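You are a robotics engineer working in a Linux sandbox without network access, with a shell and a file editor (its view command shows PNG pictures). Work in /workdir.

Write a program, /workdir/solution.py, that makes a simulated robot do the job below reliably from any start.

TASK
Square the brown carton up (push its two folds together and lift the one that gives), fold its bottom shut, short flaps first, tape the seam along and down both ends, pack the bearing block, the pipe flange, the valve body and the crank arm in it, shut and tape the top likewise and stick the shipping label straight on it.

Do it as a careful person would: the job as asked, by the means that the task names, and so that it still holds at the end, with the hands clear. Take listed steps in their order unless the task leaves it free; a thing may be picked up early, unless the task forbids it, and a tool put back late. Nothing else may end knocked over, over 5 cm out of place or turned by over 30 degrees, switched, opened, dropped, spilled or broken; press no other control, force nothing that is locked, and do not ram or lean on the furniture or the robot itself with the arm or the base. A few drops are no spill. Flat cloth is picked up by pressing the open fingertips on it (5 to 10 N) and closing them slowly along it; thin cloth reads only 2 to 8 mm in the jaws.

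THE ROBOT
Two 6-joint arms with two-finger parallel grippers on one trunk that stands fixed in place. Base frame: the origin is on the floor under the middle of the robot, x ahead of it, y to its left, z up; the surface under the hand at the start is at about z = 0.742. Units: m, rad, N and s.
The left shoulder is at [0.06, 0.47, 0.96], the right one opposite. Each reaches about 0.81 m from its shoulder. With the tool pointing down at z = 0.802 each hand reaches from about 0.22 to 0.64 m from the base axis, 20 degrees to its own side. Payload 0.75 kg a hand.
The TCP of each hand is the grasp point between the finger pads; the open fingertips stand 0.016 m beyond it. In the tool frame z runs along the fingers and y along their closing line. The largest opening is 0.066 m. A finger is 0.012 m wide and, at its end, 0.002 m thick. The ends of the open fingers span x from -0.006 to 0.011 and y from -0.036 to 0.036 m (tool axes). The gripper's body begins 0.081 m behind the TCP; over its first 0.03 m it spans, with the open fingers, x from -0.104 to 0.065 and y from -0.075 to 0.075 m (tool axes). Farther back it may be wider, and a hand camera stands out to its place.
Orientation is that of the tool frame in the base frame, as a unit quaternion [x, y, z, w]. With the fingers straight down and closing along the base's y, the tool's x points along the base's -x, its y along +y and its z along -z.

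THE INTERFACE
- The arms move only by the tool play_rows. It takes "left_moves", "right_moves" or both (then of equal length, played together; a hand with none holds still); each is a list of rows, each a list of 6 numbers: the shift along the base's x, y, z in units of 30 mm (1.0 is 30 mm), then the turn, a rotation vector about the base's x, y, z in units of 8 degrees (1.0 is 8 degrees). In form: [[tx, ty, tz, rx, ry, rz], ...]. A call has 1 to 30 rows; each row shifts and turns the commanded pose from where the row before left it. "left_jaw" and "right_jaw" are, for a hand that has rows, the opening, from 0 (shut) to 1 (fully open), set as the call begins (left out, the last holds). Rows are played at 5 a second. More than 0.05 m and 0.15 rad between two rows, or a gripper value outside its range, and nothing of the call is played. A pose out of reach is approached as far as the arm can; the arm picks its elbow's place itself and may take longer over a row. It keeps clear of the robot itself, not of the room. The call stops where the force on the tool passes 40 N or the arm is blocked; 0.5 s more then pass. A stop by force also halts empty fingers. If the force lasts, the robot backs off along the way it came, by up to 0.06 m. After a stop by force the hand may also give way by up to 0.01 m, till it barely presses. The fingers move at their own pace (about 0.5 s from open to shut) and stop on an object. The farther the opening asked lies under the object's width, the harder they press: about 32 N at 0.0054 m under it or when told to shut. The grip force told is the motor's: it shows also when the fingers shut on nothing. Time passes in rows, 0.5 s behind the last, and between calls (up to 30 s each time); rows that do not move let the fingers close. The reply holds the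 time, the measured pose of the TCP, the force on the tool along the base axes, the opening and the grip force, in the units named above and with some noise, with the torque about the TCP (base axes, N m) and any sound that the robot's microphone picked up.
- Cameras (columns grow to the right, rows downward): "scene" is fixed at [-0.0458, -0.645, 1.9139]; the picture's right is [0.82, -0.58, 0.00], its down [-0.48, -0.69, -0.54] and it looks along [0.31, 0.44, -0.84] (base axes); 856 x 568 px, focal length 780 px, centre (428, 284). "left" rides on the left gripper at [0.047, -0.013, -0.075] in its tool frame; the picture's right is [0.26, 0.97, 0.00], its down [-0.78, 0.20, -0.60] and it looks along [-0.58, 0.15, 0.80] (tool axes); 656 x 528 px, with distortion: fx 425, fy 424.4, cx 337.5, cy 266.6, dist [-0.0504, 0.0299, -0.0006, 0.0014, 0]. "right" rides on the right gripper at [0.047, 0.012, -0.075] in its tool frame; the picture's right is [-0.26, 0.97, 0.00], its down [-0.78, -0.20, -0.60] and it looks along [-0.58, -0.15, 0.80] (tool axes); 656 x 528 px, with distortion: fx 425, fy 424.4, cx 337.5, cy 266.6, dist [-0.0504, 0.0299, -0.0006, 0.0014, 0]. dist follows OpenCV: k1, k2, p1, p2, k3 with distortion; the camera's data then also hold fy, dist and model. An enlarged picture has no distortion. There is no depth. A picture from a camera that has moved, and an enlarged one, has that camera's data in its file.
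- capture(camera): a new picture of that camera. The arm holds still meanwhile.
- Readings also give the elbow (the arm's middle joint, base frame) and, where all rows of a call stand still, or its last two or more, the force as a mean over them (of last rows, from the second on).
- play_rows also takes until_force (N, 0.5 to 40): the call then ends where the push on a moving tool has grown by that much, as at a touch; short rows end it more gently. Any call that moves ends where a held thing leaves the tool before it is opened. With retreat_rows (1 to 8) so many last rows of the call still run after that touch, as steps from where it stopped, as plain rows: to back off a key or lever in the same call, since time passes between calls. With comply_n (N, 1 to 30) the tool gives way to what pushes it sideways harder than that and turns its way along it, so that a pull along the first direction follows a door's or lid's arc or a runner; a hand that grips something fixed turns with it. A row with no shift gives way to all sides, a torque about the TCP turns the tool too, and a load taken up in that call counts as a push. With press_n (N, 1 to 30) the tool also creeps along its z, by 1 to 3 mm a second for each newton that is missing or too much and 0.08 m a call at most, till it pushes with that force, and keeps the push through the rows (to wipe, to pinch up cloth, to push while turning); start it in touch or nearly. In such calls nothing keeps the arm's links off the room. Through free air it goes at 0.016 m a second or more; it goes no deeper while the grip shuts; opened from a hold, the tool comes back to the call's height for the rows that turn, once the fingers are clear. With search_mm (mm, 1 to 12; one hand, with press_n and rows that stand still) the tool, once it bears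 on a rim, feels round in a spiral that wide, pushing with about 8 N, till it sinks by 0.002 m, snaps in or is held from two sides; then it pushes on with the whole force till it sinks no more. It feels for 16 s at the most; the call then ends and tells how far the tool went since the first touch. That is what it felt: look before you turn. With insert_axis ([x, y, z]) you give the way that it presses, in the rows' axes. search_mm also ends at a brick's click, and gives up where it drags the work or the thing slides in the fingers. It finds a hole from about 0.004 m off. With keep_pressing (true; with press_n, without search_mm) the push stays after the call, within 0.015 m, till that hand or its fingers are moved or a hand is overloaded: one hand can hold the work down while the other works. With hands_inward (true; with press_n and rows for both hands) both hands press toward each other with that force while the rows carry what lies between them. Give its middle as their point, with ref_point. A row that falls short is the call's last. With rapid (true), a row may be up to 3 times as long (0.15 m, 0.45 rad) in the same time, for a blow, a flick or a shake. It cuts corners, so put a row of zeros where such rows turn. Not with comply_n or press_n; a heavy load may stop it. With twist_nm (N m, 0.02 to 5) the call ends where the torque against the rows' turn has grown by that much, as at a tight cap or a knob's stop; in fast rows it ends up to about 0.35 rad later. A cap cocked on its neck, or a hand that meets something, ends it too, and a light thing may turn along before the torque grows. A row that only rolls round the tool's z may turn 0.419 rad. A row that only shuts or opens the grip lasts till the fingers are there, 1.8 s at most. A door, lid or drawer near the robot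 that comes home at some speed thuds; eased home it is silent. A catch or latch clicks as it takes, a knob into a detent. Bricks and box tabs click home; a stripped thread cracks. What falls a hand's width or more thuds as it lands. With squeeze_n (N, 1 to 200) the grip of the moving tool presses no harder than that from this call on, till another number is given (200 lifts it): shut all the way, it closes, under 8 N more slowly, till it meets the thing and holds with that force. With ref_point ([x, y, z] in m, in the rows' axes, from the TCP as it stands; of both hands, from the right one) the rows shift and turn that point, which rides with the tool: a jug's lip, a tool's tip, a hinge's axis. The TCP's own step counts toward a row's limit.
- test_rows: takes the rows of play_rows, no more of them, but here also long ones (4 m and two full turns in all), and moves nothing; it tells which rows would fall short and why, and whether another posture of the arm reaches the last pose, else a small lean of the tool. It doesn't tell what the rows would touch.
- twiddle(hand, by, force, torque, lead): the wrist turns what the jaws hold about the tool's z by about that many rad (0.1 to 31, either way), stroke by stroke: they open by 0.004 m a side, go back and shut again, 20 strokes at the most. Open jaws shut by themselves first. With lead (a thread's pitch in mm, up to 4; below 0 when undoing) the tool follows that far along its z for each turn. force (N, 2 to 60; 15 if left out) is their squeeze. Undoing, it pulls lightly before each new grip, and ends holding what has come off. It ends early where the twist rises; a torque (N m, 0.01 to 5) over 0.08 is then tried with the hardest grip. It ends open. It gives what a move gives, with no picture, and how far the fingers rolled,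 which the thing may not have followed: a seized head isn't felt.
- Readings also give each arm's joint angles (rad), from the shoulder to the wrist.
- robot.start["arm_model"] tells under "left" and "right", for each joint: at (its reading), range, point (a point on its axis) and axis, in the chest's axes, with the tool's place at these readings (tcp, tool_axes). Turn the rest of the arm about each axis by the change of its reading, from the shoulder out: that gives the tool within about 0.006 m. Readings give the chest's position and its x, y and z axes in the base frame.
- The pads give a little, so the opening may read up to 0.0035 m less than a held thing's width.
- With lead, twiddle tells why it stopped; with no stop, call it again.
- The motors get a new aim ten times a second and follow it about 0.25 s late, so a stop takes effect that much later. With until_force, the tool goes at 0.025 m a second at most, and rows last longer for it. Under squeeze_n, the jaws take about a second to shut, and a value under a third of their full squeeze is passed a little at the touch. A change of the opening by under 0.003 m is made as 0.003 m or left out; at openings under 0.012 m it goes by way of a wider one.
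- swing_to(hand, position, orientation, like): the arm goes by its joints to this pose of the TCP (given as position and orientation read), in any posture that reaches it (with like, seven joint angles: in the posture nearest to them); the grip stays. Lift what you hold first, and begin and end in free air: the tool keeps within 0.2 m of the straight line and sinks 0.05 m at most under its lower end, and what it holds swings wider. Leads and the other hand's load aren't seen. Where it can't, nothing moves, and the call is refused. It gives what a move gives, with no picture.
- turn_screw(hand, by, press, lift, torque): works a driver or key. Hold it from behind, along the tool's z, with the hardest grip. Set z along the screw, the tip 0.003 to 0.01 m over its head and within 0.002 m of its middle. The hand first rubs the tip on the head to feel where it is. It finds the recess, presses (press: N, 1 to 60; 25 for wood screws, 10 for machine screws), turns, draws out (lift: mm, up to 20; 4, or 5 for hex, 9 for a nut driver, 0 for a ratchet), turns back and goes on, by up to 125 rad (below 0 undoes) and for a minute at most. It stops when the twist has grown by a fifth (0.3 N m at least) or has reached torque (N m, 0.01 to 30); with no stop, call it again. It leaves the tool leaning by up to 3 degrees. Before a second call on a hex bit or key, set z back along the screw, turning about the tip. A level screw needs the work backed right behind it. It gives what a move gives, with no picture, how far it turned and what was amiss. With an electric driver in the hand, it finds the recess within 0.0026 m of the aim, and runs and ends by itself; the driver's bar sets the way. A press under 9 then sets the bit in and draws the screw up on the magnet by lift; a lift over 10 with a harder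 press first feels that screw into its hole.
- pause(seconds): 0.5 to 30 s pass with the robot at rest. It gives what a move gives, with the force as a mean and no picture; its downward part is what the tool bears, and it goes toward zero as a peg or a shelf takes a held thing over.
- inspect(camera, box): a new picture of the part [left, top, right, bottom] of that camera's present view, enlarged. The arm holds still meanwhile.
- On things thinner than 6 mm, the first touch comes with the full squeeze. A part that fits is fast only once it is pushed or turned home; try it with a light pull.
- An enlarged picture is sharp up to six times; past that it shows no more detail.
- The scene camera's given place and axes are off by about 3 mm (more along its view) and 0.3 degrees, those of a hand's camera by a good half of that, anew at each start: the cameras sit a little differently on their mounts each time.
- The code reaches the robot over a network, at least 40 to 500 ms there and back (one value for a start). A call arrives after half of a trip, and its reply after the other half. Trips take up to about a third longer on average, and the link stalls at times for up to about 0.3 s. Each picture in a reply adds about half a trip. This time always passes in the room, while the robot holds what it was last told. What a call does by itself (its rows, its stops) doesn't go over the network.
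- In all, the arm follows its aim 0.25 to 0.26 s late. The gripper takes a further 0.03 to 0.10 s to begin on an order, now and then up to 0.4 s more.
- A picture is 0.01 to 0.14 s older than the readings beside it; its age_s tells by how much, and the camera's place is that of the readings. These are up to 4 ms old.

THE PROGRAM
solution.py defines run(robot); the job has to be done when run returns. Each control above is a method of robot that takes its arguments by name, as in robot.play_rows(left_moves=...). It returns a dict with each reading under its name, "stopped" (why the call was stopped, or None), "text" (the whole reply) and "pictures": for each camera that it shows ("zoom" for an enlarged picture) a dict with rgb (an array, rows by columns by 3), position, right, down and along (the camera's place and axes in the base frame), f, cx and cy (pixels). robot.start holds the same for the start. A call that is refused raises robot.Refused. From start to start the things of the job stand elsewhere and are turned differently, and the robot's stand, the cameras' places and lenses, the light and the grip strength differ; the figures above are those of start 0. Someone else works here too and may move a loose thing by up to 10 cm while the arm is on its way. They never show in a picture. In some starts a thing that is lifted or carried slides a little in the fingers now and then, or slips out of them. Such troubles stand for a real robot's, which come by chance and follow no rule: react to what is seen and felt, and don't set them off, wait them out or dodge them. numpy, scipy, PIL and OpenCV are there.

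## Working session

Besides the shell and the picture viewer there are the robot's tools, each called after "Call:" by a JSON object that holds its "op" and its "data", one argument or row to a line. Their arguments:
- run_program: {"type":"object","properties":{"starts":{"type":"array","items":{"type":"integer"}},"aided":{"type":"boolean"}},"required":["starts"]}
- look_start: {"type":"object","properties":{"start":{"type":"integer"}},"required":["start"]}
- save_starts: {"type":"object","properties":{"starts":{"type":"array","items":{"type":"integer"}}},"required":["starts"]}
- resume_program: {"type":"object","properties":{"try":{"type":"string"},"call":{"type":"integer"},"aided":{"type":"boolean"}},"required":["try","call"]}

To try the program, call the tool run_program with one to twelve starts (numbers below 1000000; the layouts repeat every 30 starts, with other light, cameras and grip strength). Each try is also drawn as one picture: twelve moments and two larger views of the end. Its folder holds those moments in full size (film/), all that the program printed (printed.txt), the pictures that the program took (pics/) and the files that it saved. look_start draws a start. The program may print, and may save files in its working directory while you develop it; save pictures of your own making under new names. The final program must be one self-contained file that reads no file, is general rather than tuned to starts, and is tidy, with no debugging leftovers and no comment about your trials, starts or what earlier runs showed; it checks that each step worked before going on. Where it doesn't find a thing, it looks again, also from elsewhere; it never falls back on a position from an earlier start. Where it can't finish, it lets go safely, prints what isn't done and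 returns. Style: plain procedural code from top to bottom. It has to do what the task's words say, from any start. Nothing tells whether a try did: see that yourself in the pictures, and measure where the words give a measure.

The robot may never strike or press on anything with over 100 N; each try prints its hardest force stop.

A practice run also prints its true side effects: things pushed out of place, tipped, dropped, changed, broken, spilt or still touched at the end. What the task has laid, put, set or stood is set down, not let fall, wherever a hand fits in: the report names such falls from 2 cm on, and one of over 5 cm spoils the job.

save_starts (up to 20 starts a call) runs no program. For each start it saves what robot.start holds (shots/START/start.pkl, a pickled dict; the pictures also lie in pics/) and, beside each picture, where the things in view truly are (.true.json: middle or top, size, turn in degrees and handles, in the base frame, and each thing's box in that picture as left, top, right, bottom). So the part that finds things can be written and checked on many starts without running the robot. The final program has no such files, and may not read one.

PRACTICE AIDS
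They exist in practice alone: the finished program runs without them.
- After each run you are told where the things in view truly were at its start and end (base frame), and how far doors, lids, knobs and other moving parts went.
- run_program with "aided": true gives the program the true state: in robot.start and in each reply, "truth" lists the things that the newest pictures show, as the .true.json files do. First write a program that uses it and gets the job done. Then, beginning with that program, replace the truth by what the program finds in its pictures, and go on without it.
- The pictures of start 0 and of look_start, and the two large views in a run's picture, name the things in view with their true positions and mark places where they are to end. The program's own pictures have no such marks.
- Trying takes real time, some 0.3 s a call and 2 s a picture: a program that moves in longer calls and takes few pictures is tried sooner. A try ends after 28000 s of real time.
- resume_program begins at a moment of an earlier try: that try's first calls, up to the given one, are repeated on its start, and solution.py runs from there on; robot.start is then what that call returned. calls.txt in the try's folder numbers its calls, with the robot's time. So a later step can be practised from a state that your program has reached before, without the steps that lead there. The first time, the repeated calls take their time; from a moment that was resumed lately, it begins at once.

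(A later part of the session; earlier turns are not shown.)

View /tmp/m.png

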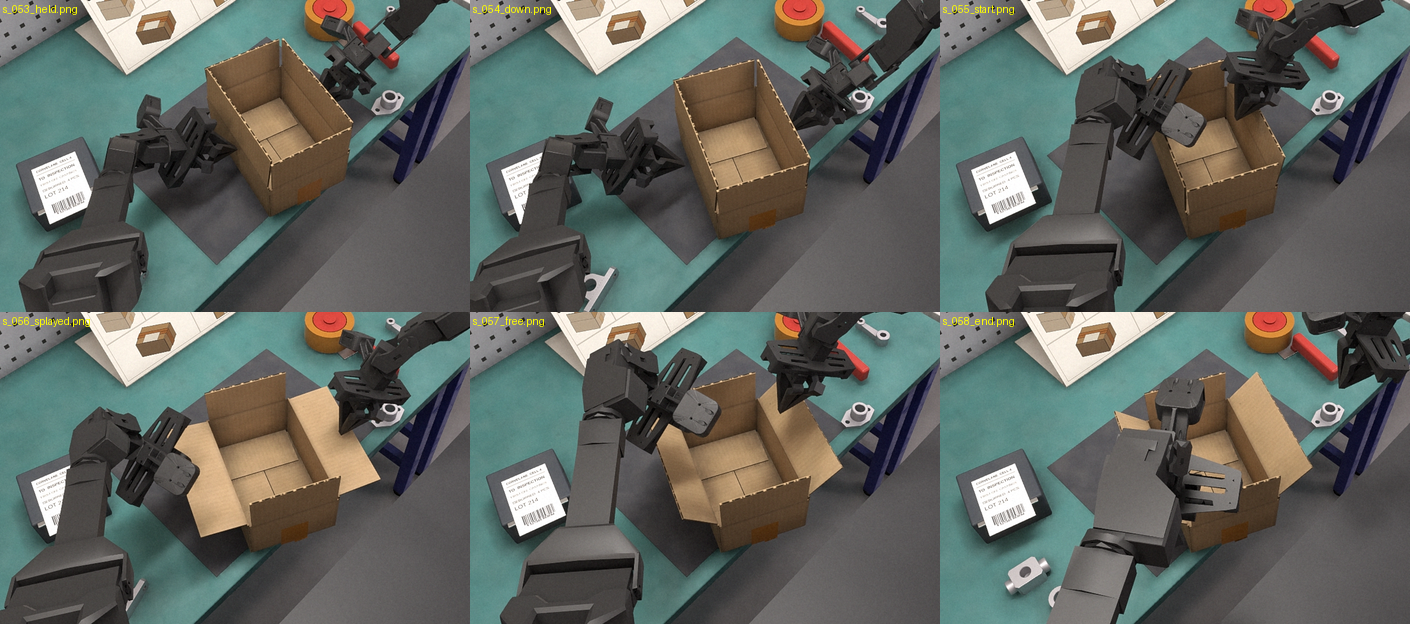

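```bash
cd /workdir; wc -l src/*.py tools/*; cat src/geom.py src/vision.py
```

```text
    271 src/carton.py
     75 src/dev.py
     44 src/dev0.py
    167 src/flaps.py
    126 src/geom.py
     83 src/gun.py
    339 src/motion.py
    178 src/square.py
     93 src/survey.py
    295 src/vision.py
      0 tools/__pycache__
     51 tools/exp021.py
     21 tools/ident.py
     12 tools/ident2.py
     26 tools/ident3.py
      6 tools/last.sh
    746 tools/layouts.pkl
     17 tools/mont.py
     14 tools/plot.py
     20 tools/sq.py
     16 tools/topdown.py
   2600 total
import numpy as np
import cv2
from scipy.spatial.transform import Rotation

HANDS = ("left", "right")
SIDE = {"left": 1.0, "right": -1.0}
EX, EY, EZ = np.eye(3)
DEG = np.pi / 180
TABLE_Z = 0.740
MAT_Z = 0.742


def vec(*a):
    return np.array(a, float)


def unit(v):
    return np.asarray(v, float) / max(np.linalg.norm(v), 1e-12)


def rot(v):
    return cv2.Rodrigues(np.asarray(v, float).reshape(3, 1))[0]


def rotvec(R):
    return Rotation.from_matrix(R).as_rotvec()


def wrap(a):
    return (a + np.pi) % (2 * np.pi) - np.pi


def pose(p=(0, 0, 0), R=None):
    T = np.eye(4)
    T[:3, 3] = p
    if R is not None:
        T[:3, :3] = R
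    return T


def inv(T):
    return pose(-T[:3, :3].T @ T[:3, 3], T[:3, :3].T)


def at(T, p):
    return np.asarray(p, float) @ T[:3, :3].T + T[:3, 3]


def shifted(T, d):
    return pose(T[:3, 3] + d, T[:3, :3])


def turned(T, v, about):
    R = rot(v)
    return pose(about + R @ (T[:3, 3] - about), R @ T[:3, :3])


def blend(A, B, s):
    return pose(A[:3, 3] + s * (B[:3, 3] - A[:3, 3]), rot(s * rotvec(B[:3, :3] @ A[:3, :3].T)) @ A[:3, :3])


def gap(A, B):
    return np.linalg.norm(A[:3, 3] - B[:3, 3]), np.linalg.norm(rotvec(B[:3, :3] @ A[:3, :3].T))


def axes(z, y):
    """Tool axes with the fingers along z and their closing line as near to y as can be."""
    z = unit(z)
    x = unit(np.cross(y, z))
    return np.column_stack([x, np.cross(z, x), z])


# ---------------------------------------------------------------- arm model

UPPER_ARM, FOREARM, HAND_LENGTH, ELBOW_OFFSET = 0.3058, 0.300, 0.1997, 0.1959
JOINT_LOW = vec(-3.054, -1.815, 0.035, -3.054, -1.833, -3.054)
JOINT_HIGH = vec(3.054, 1.222, 3.107, 3.054, 2.199, 3.054)


def shoulder(hand):
    return vec(0.06, 0.47 * SIDE[hand], 0.96)


def ry(a):
    c, s = np.cos(a), np.sin(a)
    return np.array([[c, 0, s], [0, 1, 0], [-s, 0, c]])


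def rz(a):
    c, s = np.cos(a), np.sin(a)
    return np.array([[c, -s, 0], [s, c, 0], [0, 0, 1]])


def arm_chain(hand, q):
    """Tool pose, and a point and the axis of each joint, for six joint angles."""
    s = -SIDE[hand]
    R0 = rz(s * q[0])
    base = shoulder(hand)
    elbow = base + R0 @ ry(q[1] + ELBOW_OFFSET)[:, 2] * UPPER_ARM
    R2 = R0 @ ry(q[1] + q[2])
    wrist = elbow + R2[:, 2] * FOREARM
    R3 = R2 @ rz(s * q[3])
    R5 = R3 @ ry(q[4]) @ rz(s * q[5])
    points = np.array([base, base, elbow, wrist, wrist, wrist])
    dirs = np.array([s * EZ, R0[:, 1], R0[:, 1], s * R2[:, 2], R3[:, 1], s * R5[:, 2]])
    return pose(wrist + R5[:, 2] * HAND_LENGTH, R5), points, dirs


def arm_solutions(hand, T):
    """The elbow-up joint angles for a tool pose, wrist bent down first; none where it is out of reach."""
    s = -SIDE[hand]
    w = T[:3, 3] - T[:3, 2] * HAND_LENGTH - shoulder(hand)
    r, d = np.hypot(w[0], w[1]), np.linalg.norm(w)
    if d >= UPPER_ARM + FOREARM or d < 0.05:
        return []
    bend = np.arccos((d * d - UPPER_ARM ** 2 - FOREARM ** 2) / (2 * UPPER_ARM * FOREARM))
    upper = np.arctan2(r, w[2]) - np.arctan2(FOREARM * np.sin(bend), UPPER_ARM + FOREARM * np.cos(bend))
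    yaw = np.arctan2(w[1], w[0])
    M = (rz(yaw) @ ry(upper + bend)).T @ T[:3, :3]
    a, b, c = np.arctan2(M[1, 2], M[0, 2]), np.arccos(np.clip(M[2, 2], -1, 1)), np.arctan2(M[2, 1], -M[2, 0])
    first = [s * yaw, upper - ELBOW_OFFSET, bend + ELBOW_OFFSET]
    return [vec(*first, s * a, b, s * c)]


def reach(hand, T):
    return np.linalg.norm(T[:3, 3] - T[:3, 2] * HAND_LENGTH - shoulder(hand))
from geom import *

# ---------------------------------------------------------------- pictures

# The calibration: shift and turn of the scene camera, then for each arm six joint offsets and its camera's shift and turn.
ERRORS_AT = {"left": 6, "right": 18}
ARM_SPREAD = np.concatenate([vec(0.8, 0.5, 0.6, 2.5, 2.0, 2.5) * DEG, np.full(3, 0.002), np.full(3, 0.2 * DEG)])
ERRORS_SPREAD = np.concatenate([np.full(3, 0.004), np.full(3, 0.3 * DEG), ARM_SPREAD, ARM_SPREAD])
BOX_CORNERS = np.array([[i, j, k] for i in (0, 1) for j in (0, 1) for k in (0, 1)], float)
BOX_EDGES = [(a, a + b) for a in range(8) for b in (1, 2, 4) if not a & b]


def block(low, high):
    return np.asarray(low, float) + BOX_CORNERS * (np.asarray(high, float) - low)


def make_view(S, camera, picture, reply):
    """A picture without distortion, with its camera's true pose and a mask of what the robot hides."""
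    rgb = picture["rgb"]
    f, cx, cy = float(picture["f"]), float(picture["cx"]), float(picture["cy"])
    if "dist" in picture:
        K = np.array([[f, 0, cx], [0, picture["fy"], cy], [0, 0, 1]])
        rgb = cv2.undistort(rgb, K, np.asarray(picture["dist"], float), None,
                            np.array([[f, 0, cx], [0, f, cy], [0, 0, 1]]))
    u, _, vt = np.linalg.svd(np.column_stack([picture["right"], picture["down"], picture["along"]]))
    soft = cv2.GaussianBlur(rgb.astype(np.float32), (0, 0), 0.7)
    log = np.log(soft + 6)
    view = {"camera": camera, "rgb": rgb, "soft": soft, "f": f, "c": vec(cx, cy), "read": pose(picture["position"], u @ vt),
            "red": log[..., 0] - log[..., 1], "blue": log[..., 2] - log[..., 1], "light": log[..., 1],
            "jitter": np.repeat([0.0005, 0.0008] if camera == "scene" else [0.001, 0.004], 3)}
    if camera != "scene":
        view["joints"] = read_joints(reply, camera)
    view["T"] = camera_pose(view, S["errors"])[0]
    hidden = np.zeros(rgb.shape[:2], np.uint8)
    for hand in HANDS:
        k = ERRORS_AT[hand]
        solids = robot_solids(hand, read_joints(reply, hand) + S["errors"][k:k + 6], reply[hand + "_grip_width"])
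        for solid in solids[:2] if hand == camera else solids:
            paint(hidden, view, solid)
    view["hidden"] = cv2.dilate(hidden, np.ones((9, 9), np.uint8))
    return view


def read_joints(reply, hand):
    return np.delete(np.array(reply[hand + "_joint angles"], float), 2)


def project(view, points, T=None):
    T = view["T"] if T is None else T
    q = (np.asarray(points, float) - T[:3, 3]) @ T[:3, :3]
    return q[..., :2] / np.maximum(q[..., 2:], 0.005) * view["f"] + view["c"]


def back_project(view, pixels, z):
    rays = np.concatenate([(np.asarray(pixels, float) - view["c"]) / view["f"], np.ones(np.shape(pixels)[:-1] + (1,))], -1)
    rays = rays @ view["T"][:3, :3].T
    return view["T"][:3, 3] + rays * ((z - view["T"][2, 3]) / rays[..., 2:])


def paint(mask, view, points, T=None, value=1):
    """Fill the outline of a convex solid, cut off just in front of the camera."""
    T = view["T"] if T is None else T
    depth = (points - T[:3, 3]) @ T[:3, 2] - 0.012
    if depth.max() <= 0:
        return
    if depth.min() < 0:
        a, b, da, db = points[depth > 0], points[depth <= 0], depth[depth > 0], depth[depth <= 0]
        share = (da[:, None] / (da[:, None] - db[None]))[..., None]
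        points = np.vstack([a, (a[:, None] + share * (b[None] - a[:, None])).reshape(-1, 3)])
    uv = np.clip(project(view, points, T), -30000, 30000)
    cv2.fillConvexPoly(mask, cv2.convexHull(np.round(uv * 8).astype(np.int32)), value, cv2.LINE_8, 3)


def sample(image, uv):
    uv = np.asarray(uv, np.float32)
    flat = uv.reshape(-1, 1, 2)
    parts = [cv2.remap(image, flat[i:i + 30000], None, cv2.INTER_LINEAR, borderMode=cv2.BORDER_REPLICATE)
             for i in range(0, len(flat), 30000)]
    return np.concatenate(parts).reshape(uv.shape[:-1] + image.shape[2:])


def ramp(x, low, high):
    return np.clip((x - low) / (high - low), 0, 1).astype(np.float32)


def colour(view, name):
    if name not in view:
        r, b = view["red"], view["blue"]
        if name == "card":
            view[name] = ramp(r - b, 0.18, 0.42) * ramp(r, 0.0, 0.1)
        elif name == "not bench":
            view[name] = ramp(r, -0.32, -0.12)
    return view[name]


def finger_solids(width):
    solids = []
    for s in (1, -1):
        tip = block((-0.002, -0.001, 0.017), (0.011, 0.004, 0.017))[::2]
        root = block((-0.020, -0.001, -0.060), (0.028, 0.028, -0.060))[::2]
        solids.append((np.vstack([tip, root]) + vec(0, width / 2, 0)) * vec(1, s, 1))
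    return solids


def outline_samples(view, T, solids, spacing):
    """Points on the outline of a set of blocks: corner numbers, the share between them and the outward normal."""
    h, w = view["hidden"].shape
    mask = np.zeros((h, w), np.uint8)
    for solid in solids:
        paint(mask, view, solid, T)
    corners = solids.reshape(-1, 3)
    ahead = (corners - T[:3, 3]) @ T[:3, 2] > 0.02
    uv = project(view, corners, T)
    found = []
    for k in range(len(solids)):
        own = uv[8 * k:8 * k + 8]
        for a, b in BOX_EDGES:
            d = own[b] - own[a]
            length = np.hypot(*d)
            if length < spacing or not (ahead[8 * k + a] and ahead[8 * k + b]):
                continue
            n = vec(d[1], -d[0]) / length
            off = ((own - own[a]) @ n)[ahead[8 * k:8 * k + 8]]
            if off.max() > 1e-3:
                if off.min() < -1e-3:
                    continue
                n = -n
            count = min(int(length / spacing), 200)
            share = (np.arange(count) + 0.5) / count
            found.append(np.column_stack([np.full(count, 8 * k + a), np.full(count, 8 * k + b), share, np.tile(n, (count, 1))]))
    if not found:
        return np.zeros((0, 5))
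    s = np.vstack(found)
    p = project(view, edge_points(corners, s), T)
    keep = (p[:, 0] > 4) & (p[:, 0] < w - 5) & (p[:, 1] > 4) & (p[:, 1] < h - 5)
    s, p = s[keep], p[keep]
    keep = np.ones(len(s), bool)
    for step in (1.8, 3.5):
        q = np.round(p + step * s[:, 3:]).astype(int)
        keep &= mask[q[:, 1], q[:, 0]] == 0
    q = np.round(p).astype(int)
    return s[keep & (view["hidden"][q[:, 1], q[:, 0]] == 0)]


def edge_points(corners, s):
    a, b = corners[s[:, 0].astype(int)], corners[s[:, 1].astype(int)]
    return a + s[:, 2:3] * (b - a)


def find_edges(view, name, p, n, span):
    """Along each normal, the offset of the nearest clear step from the colour to anything else, and its strength."""
    steps = np.arange(-int(span) - 3, int(span) + 3.01, 1.0)
    line = p[:, None] + steps[None, :, None] * n[:, None]
    score = sample(colour(view, name), line)
    hidden = sample(view["hidden"].astype(np.float32), line)
    fall = (score[:, :-6] + score[:, 1:-5] + score[:, 2:-4] - score[:, 4:-2] - score[:, 5:-1] - score[:, 6:]) / 3
    fall *= (hidden[:, :-6] + hidden[:, 6:]) < 0.01
    best = np.argmax(fall * (1 - 0.35 * np.abs(steps[3:-3]) / span), 1)
    strength = fall[np.arange(len(p)), best]
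    offset = steps[3:-3][best]
    fine = np.arange(-3, 3.01, 0.5)
    rgb = sample(view["soft"], p[:, None] + (offset[:, None] + fine)[..., None] * n[:, None])
    slope = np.linalg.norm(rgb[:, 2:] - rgb[:, :-2], axis=2) ** 3 + 1e-6
    return offset + (slope @ fine[1:-1]) / slope.sum(1), strength


def camera_pose(view, errors):
    """Where the camera truly is, and how each calibration number shifts and turns it."""
    J = np.zeros((6, len(errors)))
    if view["camera"] == "scene":
        J[:, :6] = np.eye(6)
        T = view["read"]
        return pose(T[:3, 3] + errors[:3], rot(errors[3:6]) @ T[:3, :3]), J
    hand, k = view["camera"], ERRORS_AT[view["camera"]]
    tool, points, dirs = arm_chain(hand, view["joints"] + errors[k:k + 6])
    mount = inv(arm_chain(hand, view["joints"])[0]) @ view["read"]
    T = tool @ pose(mount[:3, 3] + errors[k + 6:k + 9], rot(errors[k + 9:k + 12]) @ mount[:3, :3])
    J[:3, k:k + 6] = np.cross(dirs, T[:3, 3] - points).T
    J[3:, k:k + 6] = dirs.T
    J[:3, k + 6:k + 9] = J[3:, k + 9:k + 12] = tool[:3, :3]
    return T, J


def fit_outlines(S, model, start, sigma, views, spans=(24, 14, 8, 5, 4), spacing=6, learn=False):
    """Fit the numbers of a model to the outlines seen in the views; model(x) is a list of (colour, blocks).

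    Returns the numbers, their spread and, for each view, the count of outline points and of those that agree
    with the picture. With learn, the calibration is fitted along with the model and kept."""
    start, sigma = np.asarray(start, float), np.asarray(sigma, float)
    n, m = len(start), len(S["errors"]) if learn else 0
    centre = np.concatenate([start, S["errors"][:m], np.zeros(6 * len(views))])
    prior = np.diag(np.concatenate([sigma, np.ones(m)] + [v["jitter"] for v in views]) ** -2.0)
    prior[n:n + m, n:n + m] = np.linalg.inv(S["errors cov"])[:m, :m]
    z, H, counts = centre.copy(), prior, np.zeros((len(views), 2), int)
    for span in spans:
        groups = model(z[:n])
        nudged = [model(z[:n] + 1e-3 * sigma * e) for e in np.eye(n)]
        rows, misses, trusts, owners = [], [], [], []
        for i, view in enumerate(views):
            T, chain = camera_pose(view, z[n:n + m] if learn else S["errors"])
            own = slice(n + m + 6 * i, n + m + 6 * i + 6)
            T = view["T"] = pose(T[:3, 3] + z[own][:3], rot(z[own][3:]) @ T[:3, :3])
            for g, (name, solids) in enumerate(groups):
                s = outline_samples(view, T, solids, spacing)
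                if not len(s):
                    continue
                X = edge_points(solids.reshape(-1, 3), s)
                p, normal = project(view, X), s[:, 3:]
                offset, strength = find_edges(view, name, p, normal, span * max(1.0, view["f"] / 1100))
                depth = (X - T[:3, 3]) @ T[:3, 2]
                slope = np.column_stack([normal * view["f"], -np.sum(normal * (p - view["c"]), 1)]) / depth[:, None] @ T[:3, :3].T
                J = np.zeros((len(s), len(z)))
                for k in range(n):
                    J[:, k] = np.sum(slope * (edge_points(nudged[k][g][1].reshape(-1, 3), s) - X), 1) / (1e-3 * sigma[k])
                J[:, own] = -np.hstack([slope, np.cross(X - T[:3, 3], slope)])
                J[:, n:n + m] = J[:, own] @ chain[:, :m]
                coarse = max(1.0, view["f"] / 1100)
                rows.append(J / coarse)
                misses.append(-offset / coarse)
                trusts.append(ramp(strength, 0.2, 0.5))
                owners.append(np.full(len(s), i))
        if not rows:
            break
        J, r, trust, owner = np.vstack(rows), np.concatenate(misses), np.concatenate(trusts), np.concatenate(owners)
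        step = np.zeros(len(z))
        for scale in np.maximum(span / vec(1.5, 2.5, 3.5, 4.5), 0.8):
            weight = trust / (1 + ((r + J @ step) / scale) ** 2) ** 2 / (4 * scale ** 2)
            H = J.T @ (weight[:, None] * J) + prior
            step = -np.linalg.solve(H, J.T @ (weight * r) + prior @ (z - centre))
        z = z + step
        good = (np.abs(r + J @ step) < 2.0) & (trust > 0.3)
        counts = np.array([[np.sum(owner == i), np.sum(good[owner == i])] for i in range(len(views))])
    cov = np.linalg.inv(H)
    if learn:
        S["errors"], S["errors cov"] = z[n:n + m], cov[n:n + m, n:n + m]
    return z[:n], np.sqrt(np.diag(cov)[:n]), counts


def ground_map(view, image, z, xs, ys):
    """An image of the view laid on the level z, and where that level is seen."""
    X, Y = np.meshgrid(xs, ys, indexing="ij")
    points = np.stack([X, Y, np.full_like(X, z)], -1)
    uv = project(view, points).astype(np.float32)
    seen = cv2.remap(1 - view["hidden"], uv, None, cv2.INTER_NEAREST) > 0
    seen &= (points - view["T"][:3, 3]) @ view["T"][:3, 2] > 0.03
    return cv2.remap(image, uv, None, cv2.INTER_LINEAR), seen


def robot_solids(hand, q, width):
    """Rough blocks round an arm, for telling which parts of a picture it hides."""
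    tool, points, dirs = arm_chain(hand, q)
    solids = [at(tool, s) for s in finger_solids(width)]
    solids.append(at(tool, block((-0.045, -0.078, -0.125), (0.045, 0.078, -0.058))))
    solids.append(at(tool, block((-0.125, -0.030, -0.150), (0.070, 0.035, -0.060))))
    solids.append(at(tool, block((-0.050, -0.045, -0.230), (0.045, 0.045, -0.110))))
    for a, b in ((points[1], points[2]), (points[2], points[3])):
        solids.append(at(pose(a, axes(b - a, dirs[1])), block((-0.06, -0.05, -0.04), (0.045, 0.05, np.linalg.norm(b - a) + 0.02))))
    solids.append(shoulder(hand) + block((-0.10, -0.10, -0.13), (0.10, 0.10, 0.03)))
    return solids


# ---------------------------------------------------------------- the carton

LENGTH, WIDTH, BOARD, FLAP = 0.220, 0.150, 0.0035, 0.0764
HALF_LONG, HALF_SHORT = 0.0506, 0.0468
WALLS = ("front", "right", "back", "left")


def wall_frames(fold):
    """Frames on the walls' inner faces: x along the wall, y towards the top flaps, z into the carton.

    The carton's own frame lies in the middle of the front wall's inner face."""
    frames, T = {}, pose((-LENGTH / 2, 0, 0))
    for k, wall in enumerate(WALLS):
        size = WIDTH if k % 2 else LENGTH
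        frames[wall] = T @ pose((size / 2, 0, 0))
        T = T @ pose((size, 0, 0), ry(-(np.pi - fold if k % 2 else fold)))
    return frames


def flap_frame(frames, wall, end, angle):
    """Frame on a flap's crease, with end * y running out to its tip; end is -1 for the bottom, 1 for the top."""
    half = HALF_SHORT if wall in ("left", "right") else HALF_LONG
    return frames[wall] @ pose((0, end * half, -BOARD / 2), rot(EX * end * angle))


def carton_solids(T, fold, flaps):
    frames, solids = wall_frames(fold), []
    for k, wall in enumerate(WALLS):
        size, half = (WIDTH / 2, HALF_SHORT) if k % 2 else (LENGTH / 2, HALF_LONG)
        solids.append(at(T @ frames[wall], block((-size, -half, -BOARD), (size, half, 0))))
        for end in (-1, 1):
            solids.append(at(T @ flap_frame(frames, wall, end, flaps.get((wall, end), 0.0)),
                             block((-size + 0.0025, 0, -BOARD / 2), (size - 0.0025, end * FLAP, BOARD / 2))))
    return np.array(solids)wc: tools/__pycache__: Is a directory
```

```bash
cd /workdir; cat src/motion.py
```

```text
from vision import *

# ---------------------------------------------------------------- moving

JAW = 0.066
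TIP = vec(0.004, 0, 0.016)
STIFFNESS = vec(48, 200, 200, 70, 37, 10)
HAND_HULL = np.vstack([block((-0.002, -0.036, 0.016), (0.010, 0.036, 0.016))[::2], block((-0.040, -0.076, -0.110), (0.035, 0.076, -0.075)),
                       block((-0.110, -0.030, -0.135), (0.065, 0.030, -0.075))])
STICKING = vec(0.25, 0.70, 0.42, 0.15, 0.05, 0.22) * DEG


class Trouble(Exception):
    """A step that can't be finished."""


def note(*a):
    pass


def begin(robot):
    S = {"robot": robot, "reply": robot.start, "errors": np.zeros(len(ERRORS_SPREAD)), "errors cov": np.diag(ERRORS_SPREAD ** 2),
         "order": {}, "aim": {}, "joints": {}, "heading": {}, "push": {}, "pushing": {}, "bias": {},
         "point": {hand: TIP for hand in HANDS}, "load": {hand: (TIP, 0.0) for hand in HANDS}}
    for hand in HANDS:
        resume_from_here(S, hand)
    return S


def read_pose(S, hand):
    reply = S["reply"]
    return pose(reply[hand + "_position"], Rotation.from_quat(reply[hand + "_orientation"]).as_matrix())


def offsets(S, hand):
    return S["errors"][ERRORS_AT[hand]:ERRORS_AT[hand] + 6]


def tool(S, hand):
    """Where the tool truly is."""
    q = read_joints(S["reply"], hand)
    return arm_chain(hand, q + offsets(S, hand))[0] @ inv(arm_chain(hand, q)[0]) @ read_pose(S, hand)


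def tip(S, hand):
    return at(tool(S, hand), TIP)


def tip_pose(p, R):
    return pose(p - R @ TIP, R)


def width(S, hand):
    return S["reply"][hand + "_grip_width"]


def resume_from_here(S, hand):
    S["order"][hand] = read_pose(S, hand)
    S["aim"][hand] = tool(S, hand)
    S["joints"][hand] = read_joints(S["reply"], hand) + offsets(S, hand)
    S["heading"][hand], S["bias"][hand] = np.zeros(6), np.zeros(6)
    S["push"][hand] = S["pushing"][hand] = np.zeros(3)


def joints_for(hand, T, near):
    found = [near + wrap(q - near) for q in arm_solutions(hand, T)]
    return min(found, key=lambda q: np.abs(q - near)[3:].sum()) if found else near


def ease(hand, poses):
    """How well inside its reach and its joints' ranges the arm can keep along the poses (1 is well), and its first joint angles."""
    margin = min(1.0, (0.602 - max(reach(hand, T) for T in poses)) / 0.05)
    best = (min(margin, 0.0) - 9, None)
    for first in arm_solutions(hand, poses[0]):
        qs = [first]
        for T in poses[1:]:
            qs.append(joints_for(hand, T, qs[-1]))
        qs = np.array(qs)
        room = np.minimum(qs - JOINT_LOW, JOINT_HIGH - qs).min(0) / (vec(20, 12, 20, 35, 20, 35) * DEG)
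        straight = np.abs(qs[:, 4]).min() / (25 * DEG)
        best = max(best, (min(margin, room.min(), straight) - 0.01 * np.abs(qs[:, [3, 5]]).mean(), first), key=lambda b: b[0])
    return best


def blend_push(S, hand, share):
    return S["pushing"][hand] + share * (S["push"][hand] - S["pushing"][hand])


def orders_for(S, hand, path):
    """The poses to command so that the tool truly follows the path: each joint is led by its friction."""
    q, heading, bias, orders = S["joints"][hand], S["heading"][hand], S["bias"][hand], []
    for T in path:
        q, before = joints_for(hand, T, q), q
        heading = np.clip(heading + (q - before) / (0.25 * STICKING), -1, 1)
        model, points, dirs = arm_chain(hand, q)
        push = blend_push(S, hand, (len(orders) + 1) / len(path))
        load = np.clip(np.hypot(*(points[3] - points[0])[:2]) / 0.45, 0.55, 1.05)
        led = q - offsets(S, hand) + STICKING * vec(1, load, 1, 1, 1, 1) * heading
        middle, weight = S["load"][hand]
        torques = np.cross(dirs, at(T, S["point"][hand]) - points) @ push + np.cross(dirs, at(T, middle) - points)[:, 2] * weight
        order = arm_chain(hand, led + torques / STIFFNESS)[0] @ inv(model) @ T
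        orders.append((pose(order[:3, 3] + bias[:3], rot(bias[3:]) @ order[:3, :3]), q, heading))
    return orders


def follow(S, left=None, right=None, jaws=None, **options):
    """Play paths of true tool poses, one pose to a row. Returns why they were cut short, or None."""
    paths = {hand: list(path) for hand, path in zip(HANDS, (left, right)) if path is not None}
    count = max(len(path) for path in paths.values())
    paths = {hand: path + path[-1:] * (count - len(path)) for hand, path in paths.items()}
    done = 0
    while done < count:
        orders = {hand: orders_for(S, hand, path[done:done + 30]) for hand, path in paths.items()}
        rows, used = {hand: [] for hand in paths}, 0
        for k in range(min(30, count - done)):
            gaps = [gap(S["order"][hand], orders[hand][k][0]) for hand in paths]
            parts = min(30, max(1, *(int(np.ceil(max(d / 0.048, a / 0.145))) for d, a in gaps)))
            if len(rows[next(iter(paths))]) + parts > 30:
                break
            for hand in paths:
                A, (B, S["joints"][hand], S["heading"][hand]) = S["order"][hand], orders[hand][k]
                row = np.concatenate([(B[:3, 3] - A[:3, 3]) / 0.03, rotvec(B[:3, :3] @ A[:3, :3].T) / (8 * DEG)]) / parts
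                rows[hand] += [row.tolist()] * parts
                S["order"][hand], S["aim"][hand] = B, paths[hand][done + k]
            used += 1
        call = dict(options)
        for hand in paths:
            call[hand + "_moves"] = rows[hand]
            if jaws and hand in jaws and done == 0:
                call[hand + "_jaw"] = float(np.clip(jaws[hand] / JAW, 0, 1))
        S["reply"] = S["robot"].play_rows(**call)
        done += used
        S["pushing"].update({hand: S["push"][hand] for hand in paths})
        for hand in paths:
            measured = read_joints(S["reply"], hand) + offsets(S, hand)
            if np.abs(measured - S["joints"][hand]).max() > 1.0:
                note("posture differs", hand, measured / DEG, S["joints"][hand] / DEG)
                S["joints"][hand] = joints_for(hand, S["aim"][hand], measured)
        if S["reply"]["stopped"]:
            note("stopped", S["reply"]["stopped"][:70], [(hand, tip(S, hand), lag(S, hand)[:3] * 1000, read_joints(S["reply"], hand) / DEG, S["reply"][hand + "_contact_force"]) for hand in paths])
            for hand in HANDS:
                resume_from_here(S, hand)
            return S["reply"]["stopped"]
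    return None


def move(S, left=None, right=None, step=0.035, turn=0.14, **options):
    """Straight lines through one pose or a list of poses for each hand; lists are walked side by side."""
    goals = {hand: [g] if isinstance(g, np.ndarray) else list(g) for hand, g in zip(HANDS, (left, right)) if g is not None}
    paths, last = {hand: [] for hand in goals}, dict(S["aim"])
    for k in range(max(len(g) for g in goals.values())):
        ahead = {hand: g[min(k, len(g) - 1)] for hand, g in goals.items()}
        count = max(1, *(int(np.ceil(max(np.divide(gap(last[hand], T), (step, turn))) - 1e-6)) for hand, T in ahead.items()))
        for hand, T in ahead.items():
            paths[hand] += [blend(last[hand], T, (i + 1) / count) for i in range(count)]
            last[hand] = T
    return follow(S, **paths, **options)


def hull(T):
    return at(T, HAND_HULL)


def hand_solids(opening):
    """The two fingers, then the rest of the hand, in the tool's frame."""
    finger = np.where(BOX_CORNERS[:, 2:] > 0, block((-0.002, 0, 0), (0.010, 0.003, 0.016)), block((-0.032, 0, -0.045), (0.028, 0.024, 0)))
    side = [finger + (0, opening / 2, 0), block((-0.032, opening / 2, -0.081), (0.028, opening / 2 + 0.028, -0.045))]
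    return np.array([part * vec(1, s, 1) for part in side for s in (1, -1)] + [
        block((-0.040, -0.076, -0.111), (0.035, 0.076, -0.079)), block((0.030, -0.030, -0.095), (0.066, 0.030, -0.062)),
        block((-0.112, -0.030, -0.137), (-0.040, 0.030, -0.086)), block((-0.036, -0.036, -0.230), (0.036, 0.036, -0.111))])


def clearance(ours, theirs):
    """The least distance between two sets of blocks, a little short if anything; negative where they overlap."""
    edges = np.vstack([(s[:, [1, 2, 4]] - s[:, :1]).reshape(-1, 3) for s in (ours, theirs)])
    edges /= np.linalg.norm(edges, axis=1, keepdims=True) * np.where(edges @ (0.9, 0.3, 0.1) < 0, -1, 1)[:, None]
    edges = edges[np.unique(np.round(edges, 1) @ (441, 21, 1), return_index=True)[1]]
    i, j = np.triu_indices(len(edges), 1)
    ways = np.vstack([edges, np.cross(edges[i], edges[j]), edges[i] + edges[j], edges[i] - edges[j]])
    ways /= np.maximum(np.linalg.norm(ways, axis=1, keepdims=True), 1e-9)
    a, b = ours @ ways.T, theirs @ ways.T
    return np.maximum(a.min(1)[:, None] - b.max(1)[None], b.min(1)[None] - a.max(1)[:, None]).max(2).min()


def best_of(options, *ratings):
    """The option whose worst rating is the best, and that rating; the cheaper ratings come first, ties go to the earlier option."""
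    best = (None, -np.inf)
    for option in options:
        score = 1.0
        for rating in ratings:
            score = min(score, rating(option))
            if score <= best[1]:
                break
        else:
            best = (option, score)
            if score >= 0.95:
                break
    return best


def free_path(S, hand, T, floor):
    """From the aim to T: the wrist goes straight, or over a hump to keep the hand above the floor, and its joints turn evenly."""
    q0, q = S["joints"][hand], arm_solutions(hand, T)[0]
    a, b = (P[:3, 3] - HAND_LENGTH * P[:3, 2] for P in (S["aim"][hand], T))
    count = int(np.ceil(max(np.linalg.norm(b - a) / 0.035 + abs(q - q0)[3:5].sum() / 0.25, abs(q - q0)[3:].sum() / 0.13, 2)))
    lowest = min(hull(S["aim"][hand])[:, 2].min(), hull(T)[:, 2].min(), floor)
    path = []
    for s in np.arange(1, count) / count:
        wrist, P = a + s * (b - a), None
        for _ in range(2):
            if P is not None:
                wrist = wrist + EZ * max(0.0, min(floor, lowest + 0.5 * min(s, 1 - s)) - hull(P)[:, 2].min())
            out = wrist - shoulder(hand)
            wrist = shoulder(hand) + unit(out) * min(np.linalg.norm(out), 0.60)
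            arm = arm_solutions(hand, pose(wrist + HAND_LENGTH * EZ))[0]
            P = arm_chain(hand, np.concatenate([arm[:3], (q0 + s * (q - q0))[3:]]))[0]
        path.append(P)
    return path + [T]


def travel(S, left=None, right=None, floor=0.86, **options):
    """Through free air to the first of the poses that each hand is to take, in the posture that suits them all."""
    paths = {}
    for hand, goal in zip(HANDS, (left, right)):
        if goal is not None:
            poses = [goal] if isinstance(goal, np.ndarray) else goal
            if not arm_solutions(hand, poses[0]):
                raise Trouble("the %s hand can't reach its work" % hand)
            paths[hand] = free_path(S, hand, poses[0], floor)
    return follow(S, **paths, **options)


def go(S, hand, goal, jaw=None, **options):
    return move(S, **{hand: goal}, jaws=None if jaw is None else {hand: jaw}, **options)


def set_jaw(S, hand, opening, rows=3, **options):
    follow(S, **{hand: [S["aim"][hand]] * rows}, jaws={hand: opening}, **options)
    return width(S, hand)


def lag(S, hand):
    """How far the tool is from its aim: shift and turn."""
    A, T = S["aim"][hand], tool(S, hand)
    return np.concatenate([A[:3, 3] - T[:3, 3], rotvec(A[:3, :3] @ T[:3, :3].T)])


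def settle(S, *hands, within=0.002, tries=3):
    """In free air, take out what the soft joints leave between the aim and the tool."""
    for _ in range(tries):
        off = [hand for hand in hands if np.linalg.norm(lag(S, hand)[:3]) > within or np.linalg.norm(lag(S, hand)[3:]) > 0.03]
        if not off:
            return
        for hand in off:
            miss = joints_for(hand, tool(S, hand), S["joints"][hand]) - S["joints"][hand]
            S["heading"][hand] = np.clip(S["heading"][hand] - miss / (0.25 * STICKING) * (np.abs(miss) > 0.12 * DEG), -1, 1)
            limit = np.repeat([0.045, 0.16], 3)
            S["bias"][hand] = np.clip(S["bias"][hand] + 0.8 * lag(S, hand), -limit, limit)
        follow(S, **{hand: [S["aim"][hand]] for hand in off})


def feel(S, hand, way, limit, step=0.002, behind=0.0035):
    """Creep along a way till the tool stays behind its aim. Returns whether it met something."""
    start, before = S["aim"][hand], lag(S, hand)[:3] @ way
    for distance in np.arange(step, limit + step / 2, step):
        if follow(S, **{hand: [shifted(start, distance * way)]}) or lag(S, hand)[:3] @ way - before > behind:
            return True
    return False


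def strongest_push(S, hand, way):
    """The most that the soft joints give along a way before the arm counts as blocked."""
    model, points, dirs = arm_chain(hand, S["joints"][hand])
    J = np.cross(dirs, model[:3, 3] - points)
    return 0.056 / np.linalg.norm(J.T @ (J @ way / STIFFNESS))


def point_lag(S, hand):
    return at(S["aim"][hand], S["point"][hand]) - at(tool(S, hand), S["point"][hand])


def missing_force(S, hand, behind=None):
    """The further push that would bring a lagging tool to its aim."""
    model, points, dirs = arm_chain(hand, S["joints"][hand])
    J = np.cross(dirs, at(model, S["point"][hand]) - points)
    return np.linalg.solve(J.T @ (J / STIFFNESS[:, None]) + 0.0015 * np.eye(3), point_lag(S, hand) if behind is None else behind)


def bear_along(S, steps, most=6.0, step=0.008):
    """Take each hand through its (pose, expected push) steps; what it lags is made up for by pushing harder, up to a limit."""
    extra = {hand: np.zeros(3) for hand in steps}
    for k in range(len(next(iter(steps.values())))):
        for hand in steps:
            S["push"][hand] = steps[hand][k][1] + extra[hand]
        if move(S, **{hand: steps[hand][k][0] for hand in steps}, step=step):
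            return False
        for hand in steps:
            note("bear", hand, k, S["push"][hand], lag(S, hand)[:3] * 1000)
            extra[hand] = extra[hand] + 0.8 * missing_force(S, hand)
            extra[hand] *= min(1.0, most / max(np.linalg.norm(extra[hand]), 1e-9))
    return True


def rest(S, seconds=0.5):
    S["reply"] = S["robot"].pause(seconds=seconds)


def look(S, camera):
    return make_view(S, camera, S["robot"].capture(camera=camera)["pictures"][camera], S["reply"])


def look_closely(S, points):
    """An enlarged picture of the scene camera round these points."""
    picture = S["scene"]
    h, w = picture["rgb"].shape[:2]
    uv = project(picture, points)
    size = min(max(np.ptp(uv[:, 0]) / w, np.ptp(uv[:, 1]) / h, 1 / 6) * vec(w, h), vec(w, h), key=lambda s: s[0])
    corner = np.clip((uv.min(0) + uv.max(0) - size) / 2, 0, vec(w, h) - size)
    box = [int(round(v)) for v in (*corner, *(corner + size))]
    return make_view(S, "scene", S["robot"].inspect(camera="scene", box=box)["pictures"]["zoom"], S["reply"])


def leaning(tilt, towards, closing):
    """Tool axes with the fingers down, leant by tilt so that they point towards a bearing, closing along another."""
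    z = vec(np.sin(tilt) * np.cos(towards), np.sin(tilt) * np.sin(towards), -np.cos(tilt))
    lean = rot(unit(np.cross(-EZ, z)) * abs(tilt))
    return lean @ axes(-EZ, vec(np.cos(closing), np.sin(closing), 0))


def parked(hand):
    return pose((0.27, 0.40 * SIDE[hand], 1.0), axes(-EZ, EY))


def peek(*a, **k):
    pass


def show_fit(*a, **k):
    pass
```

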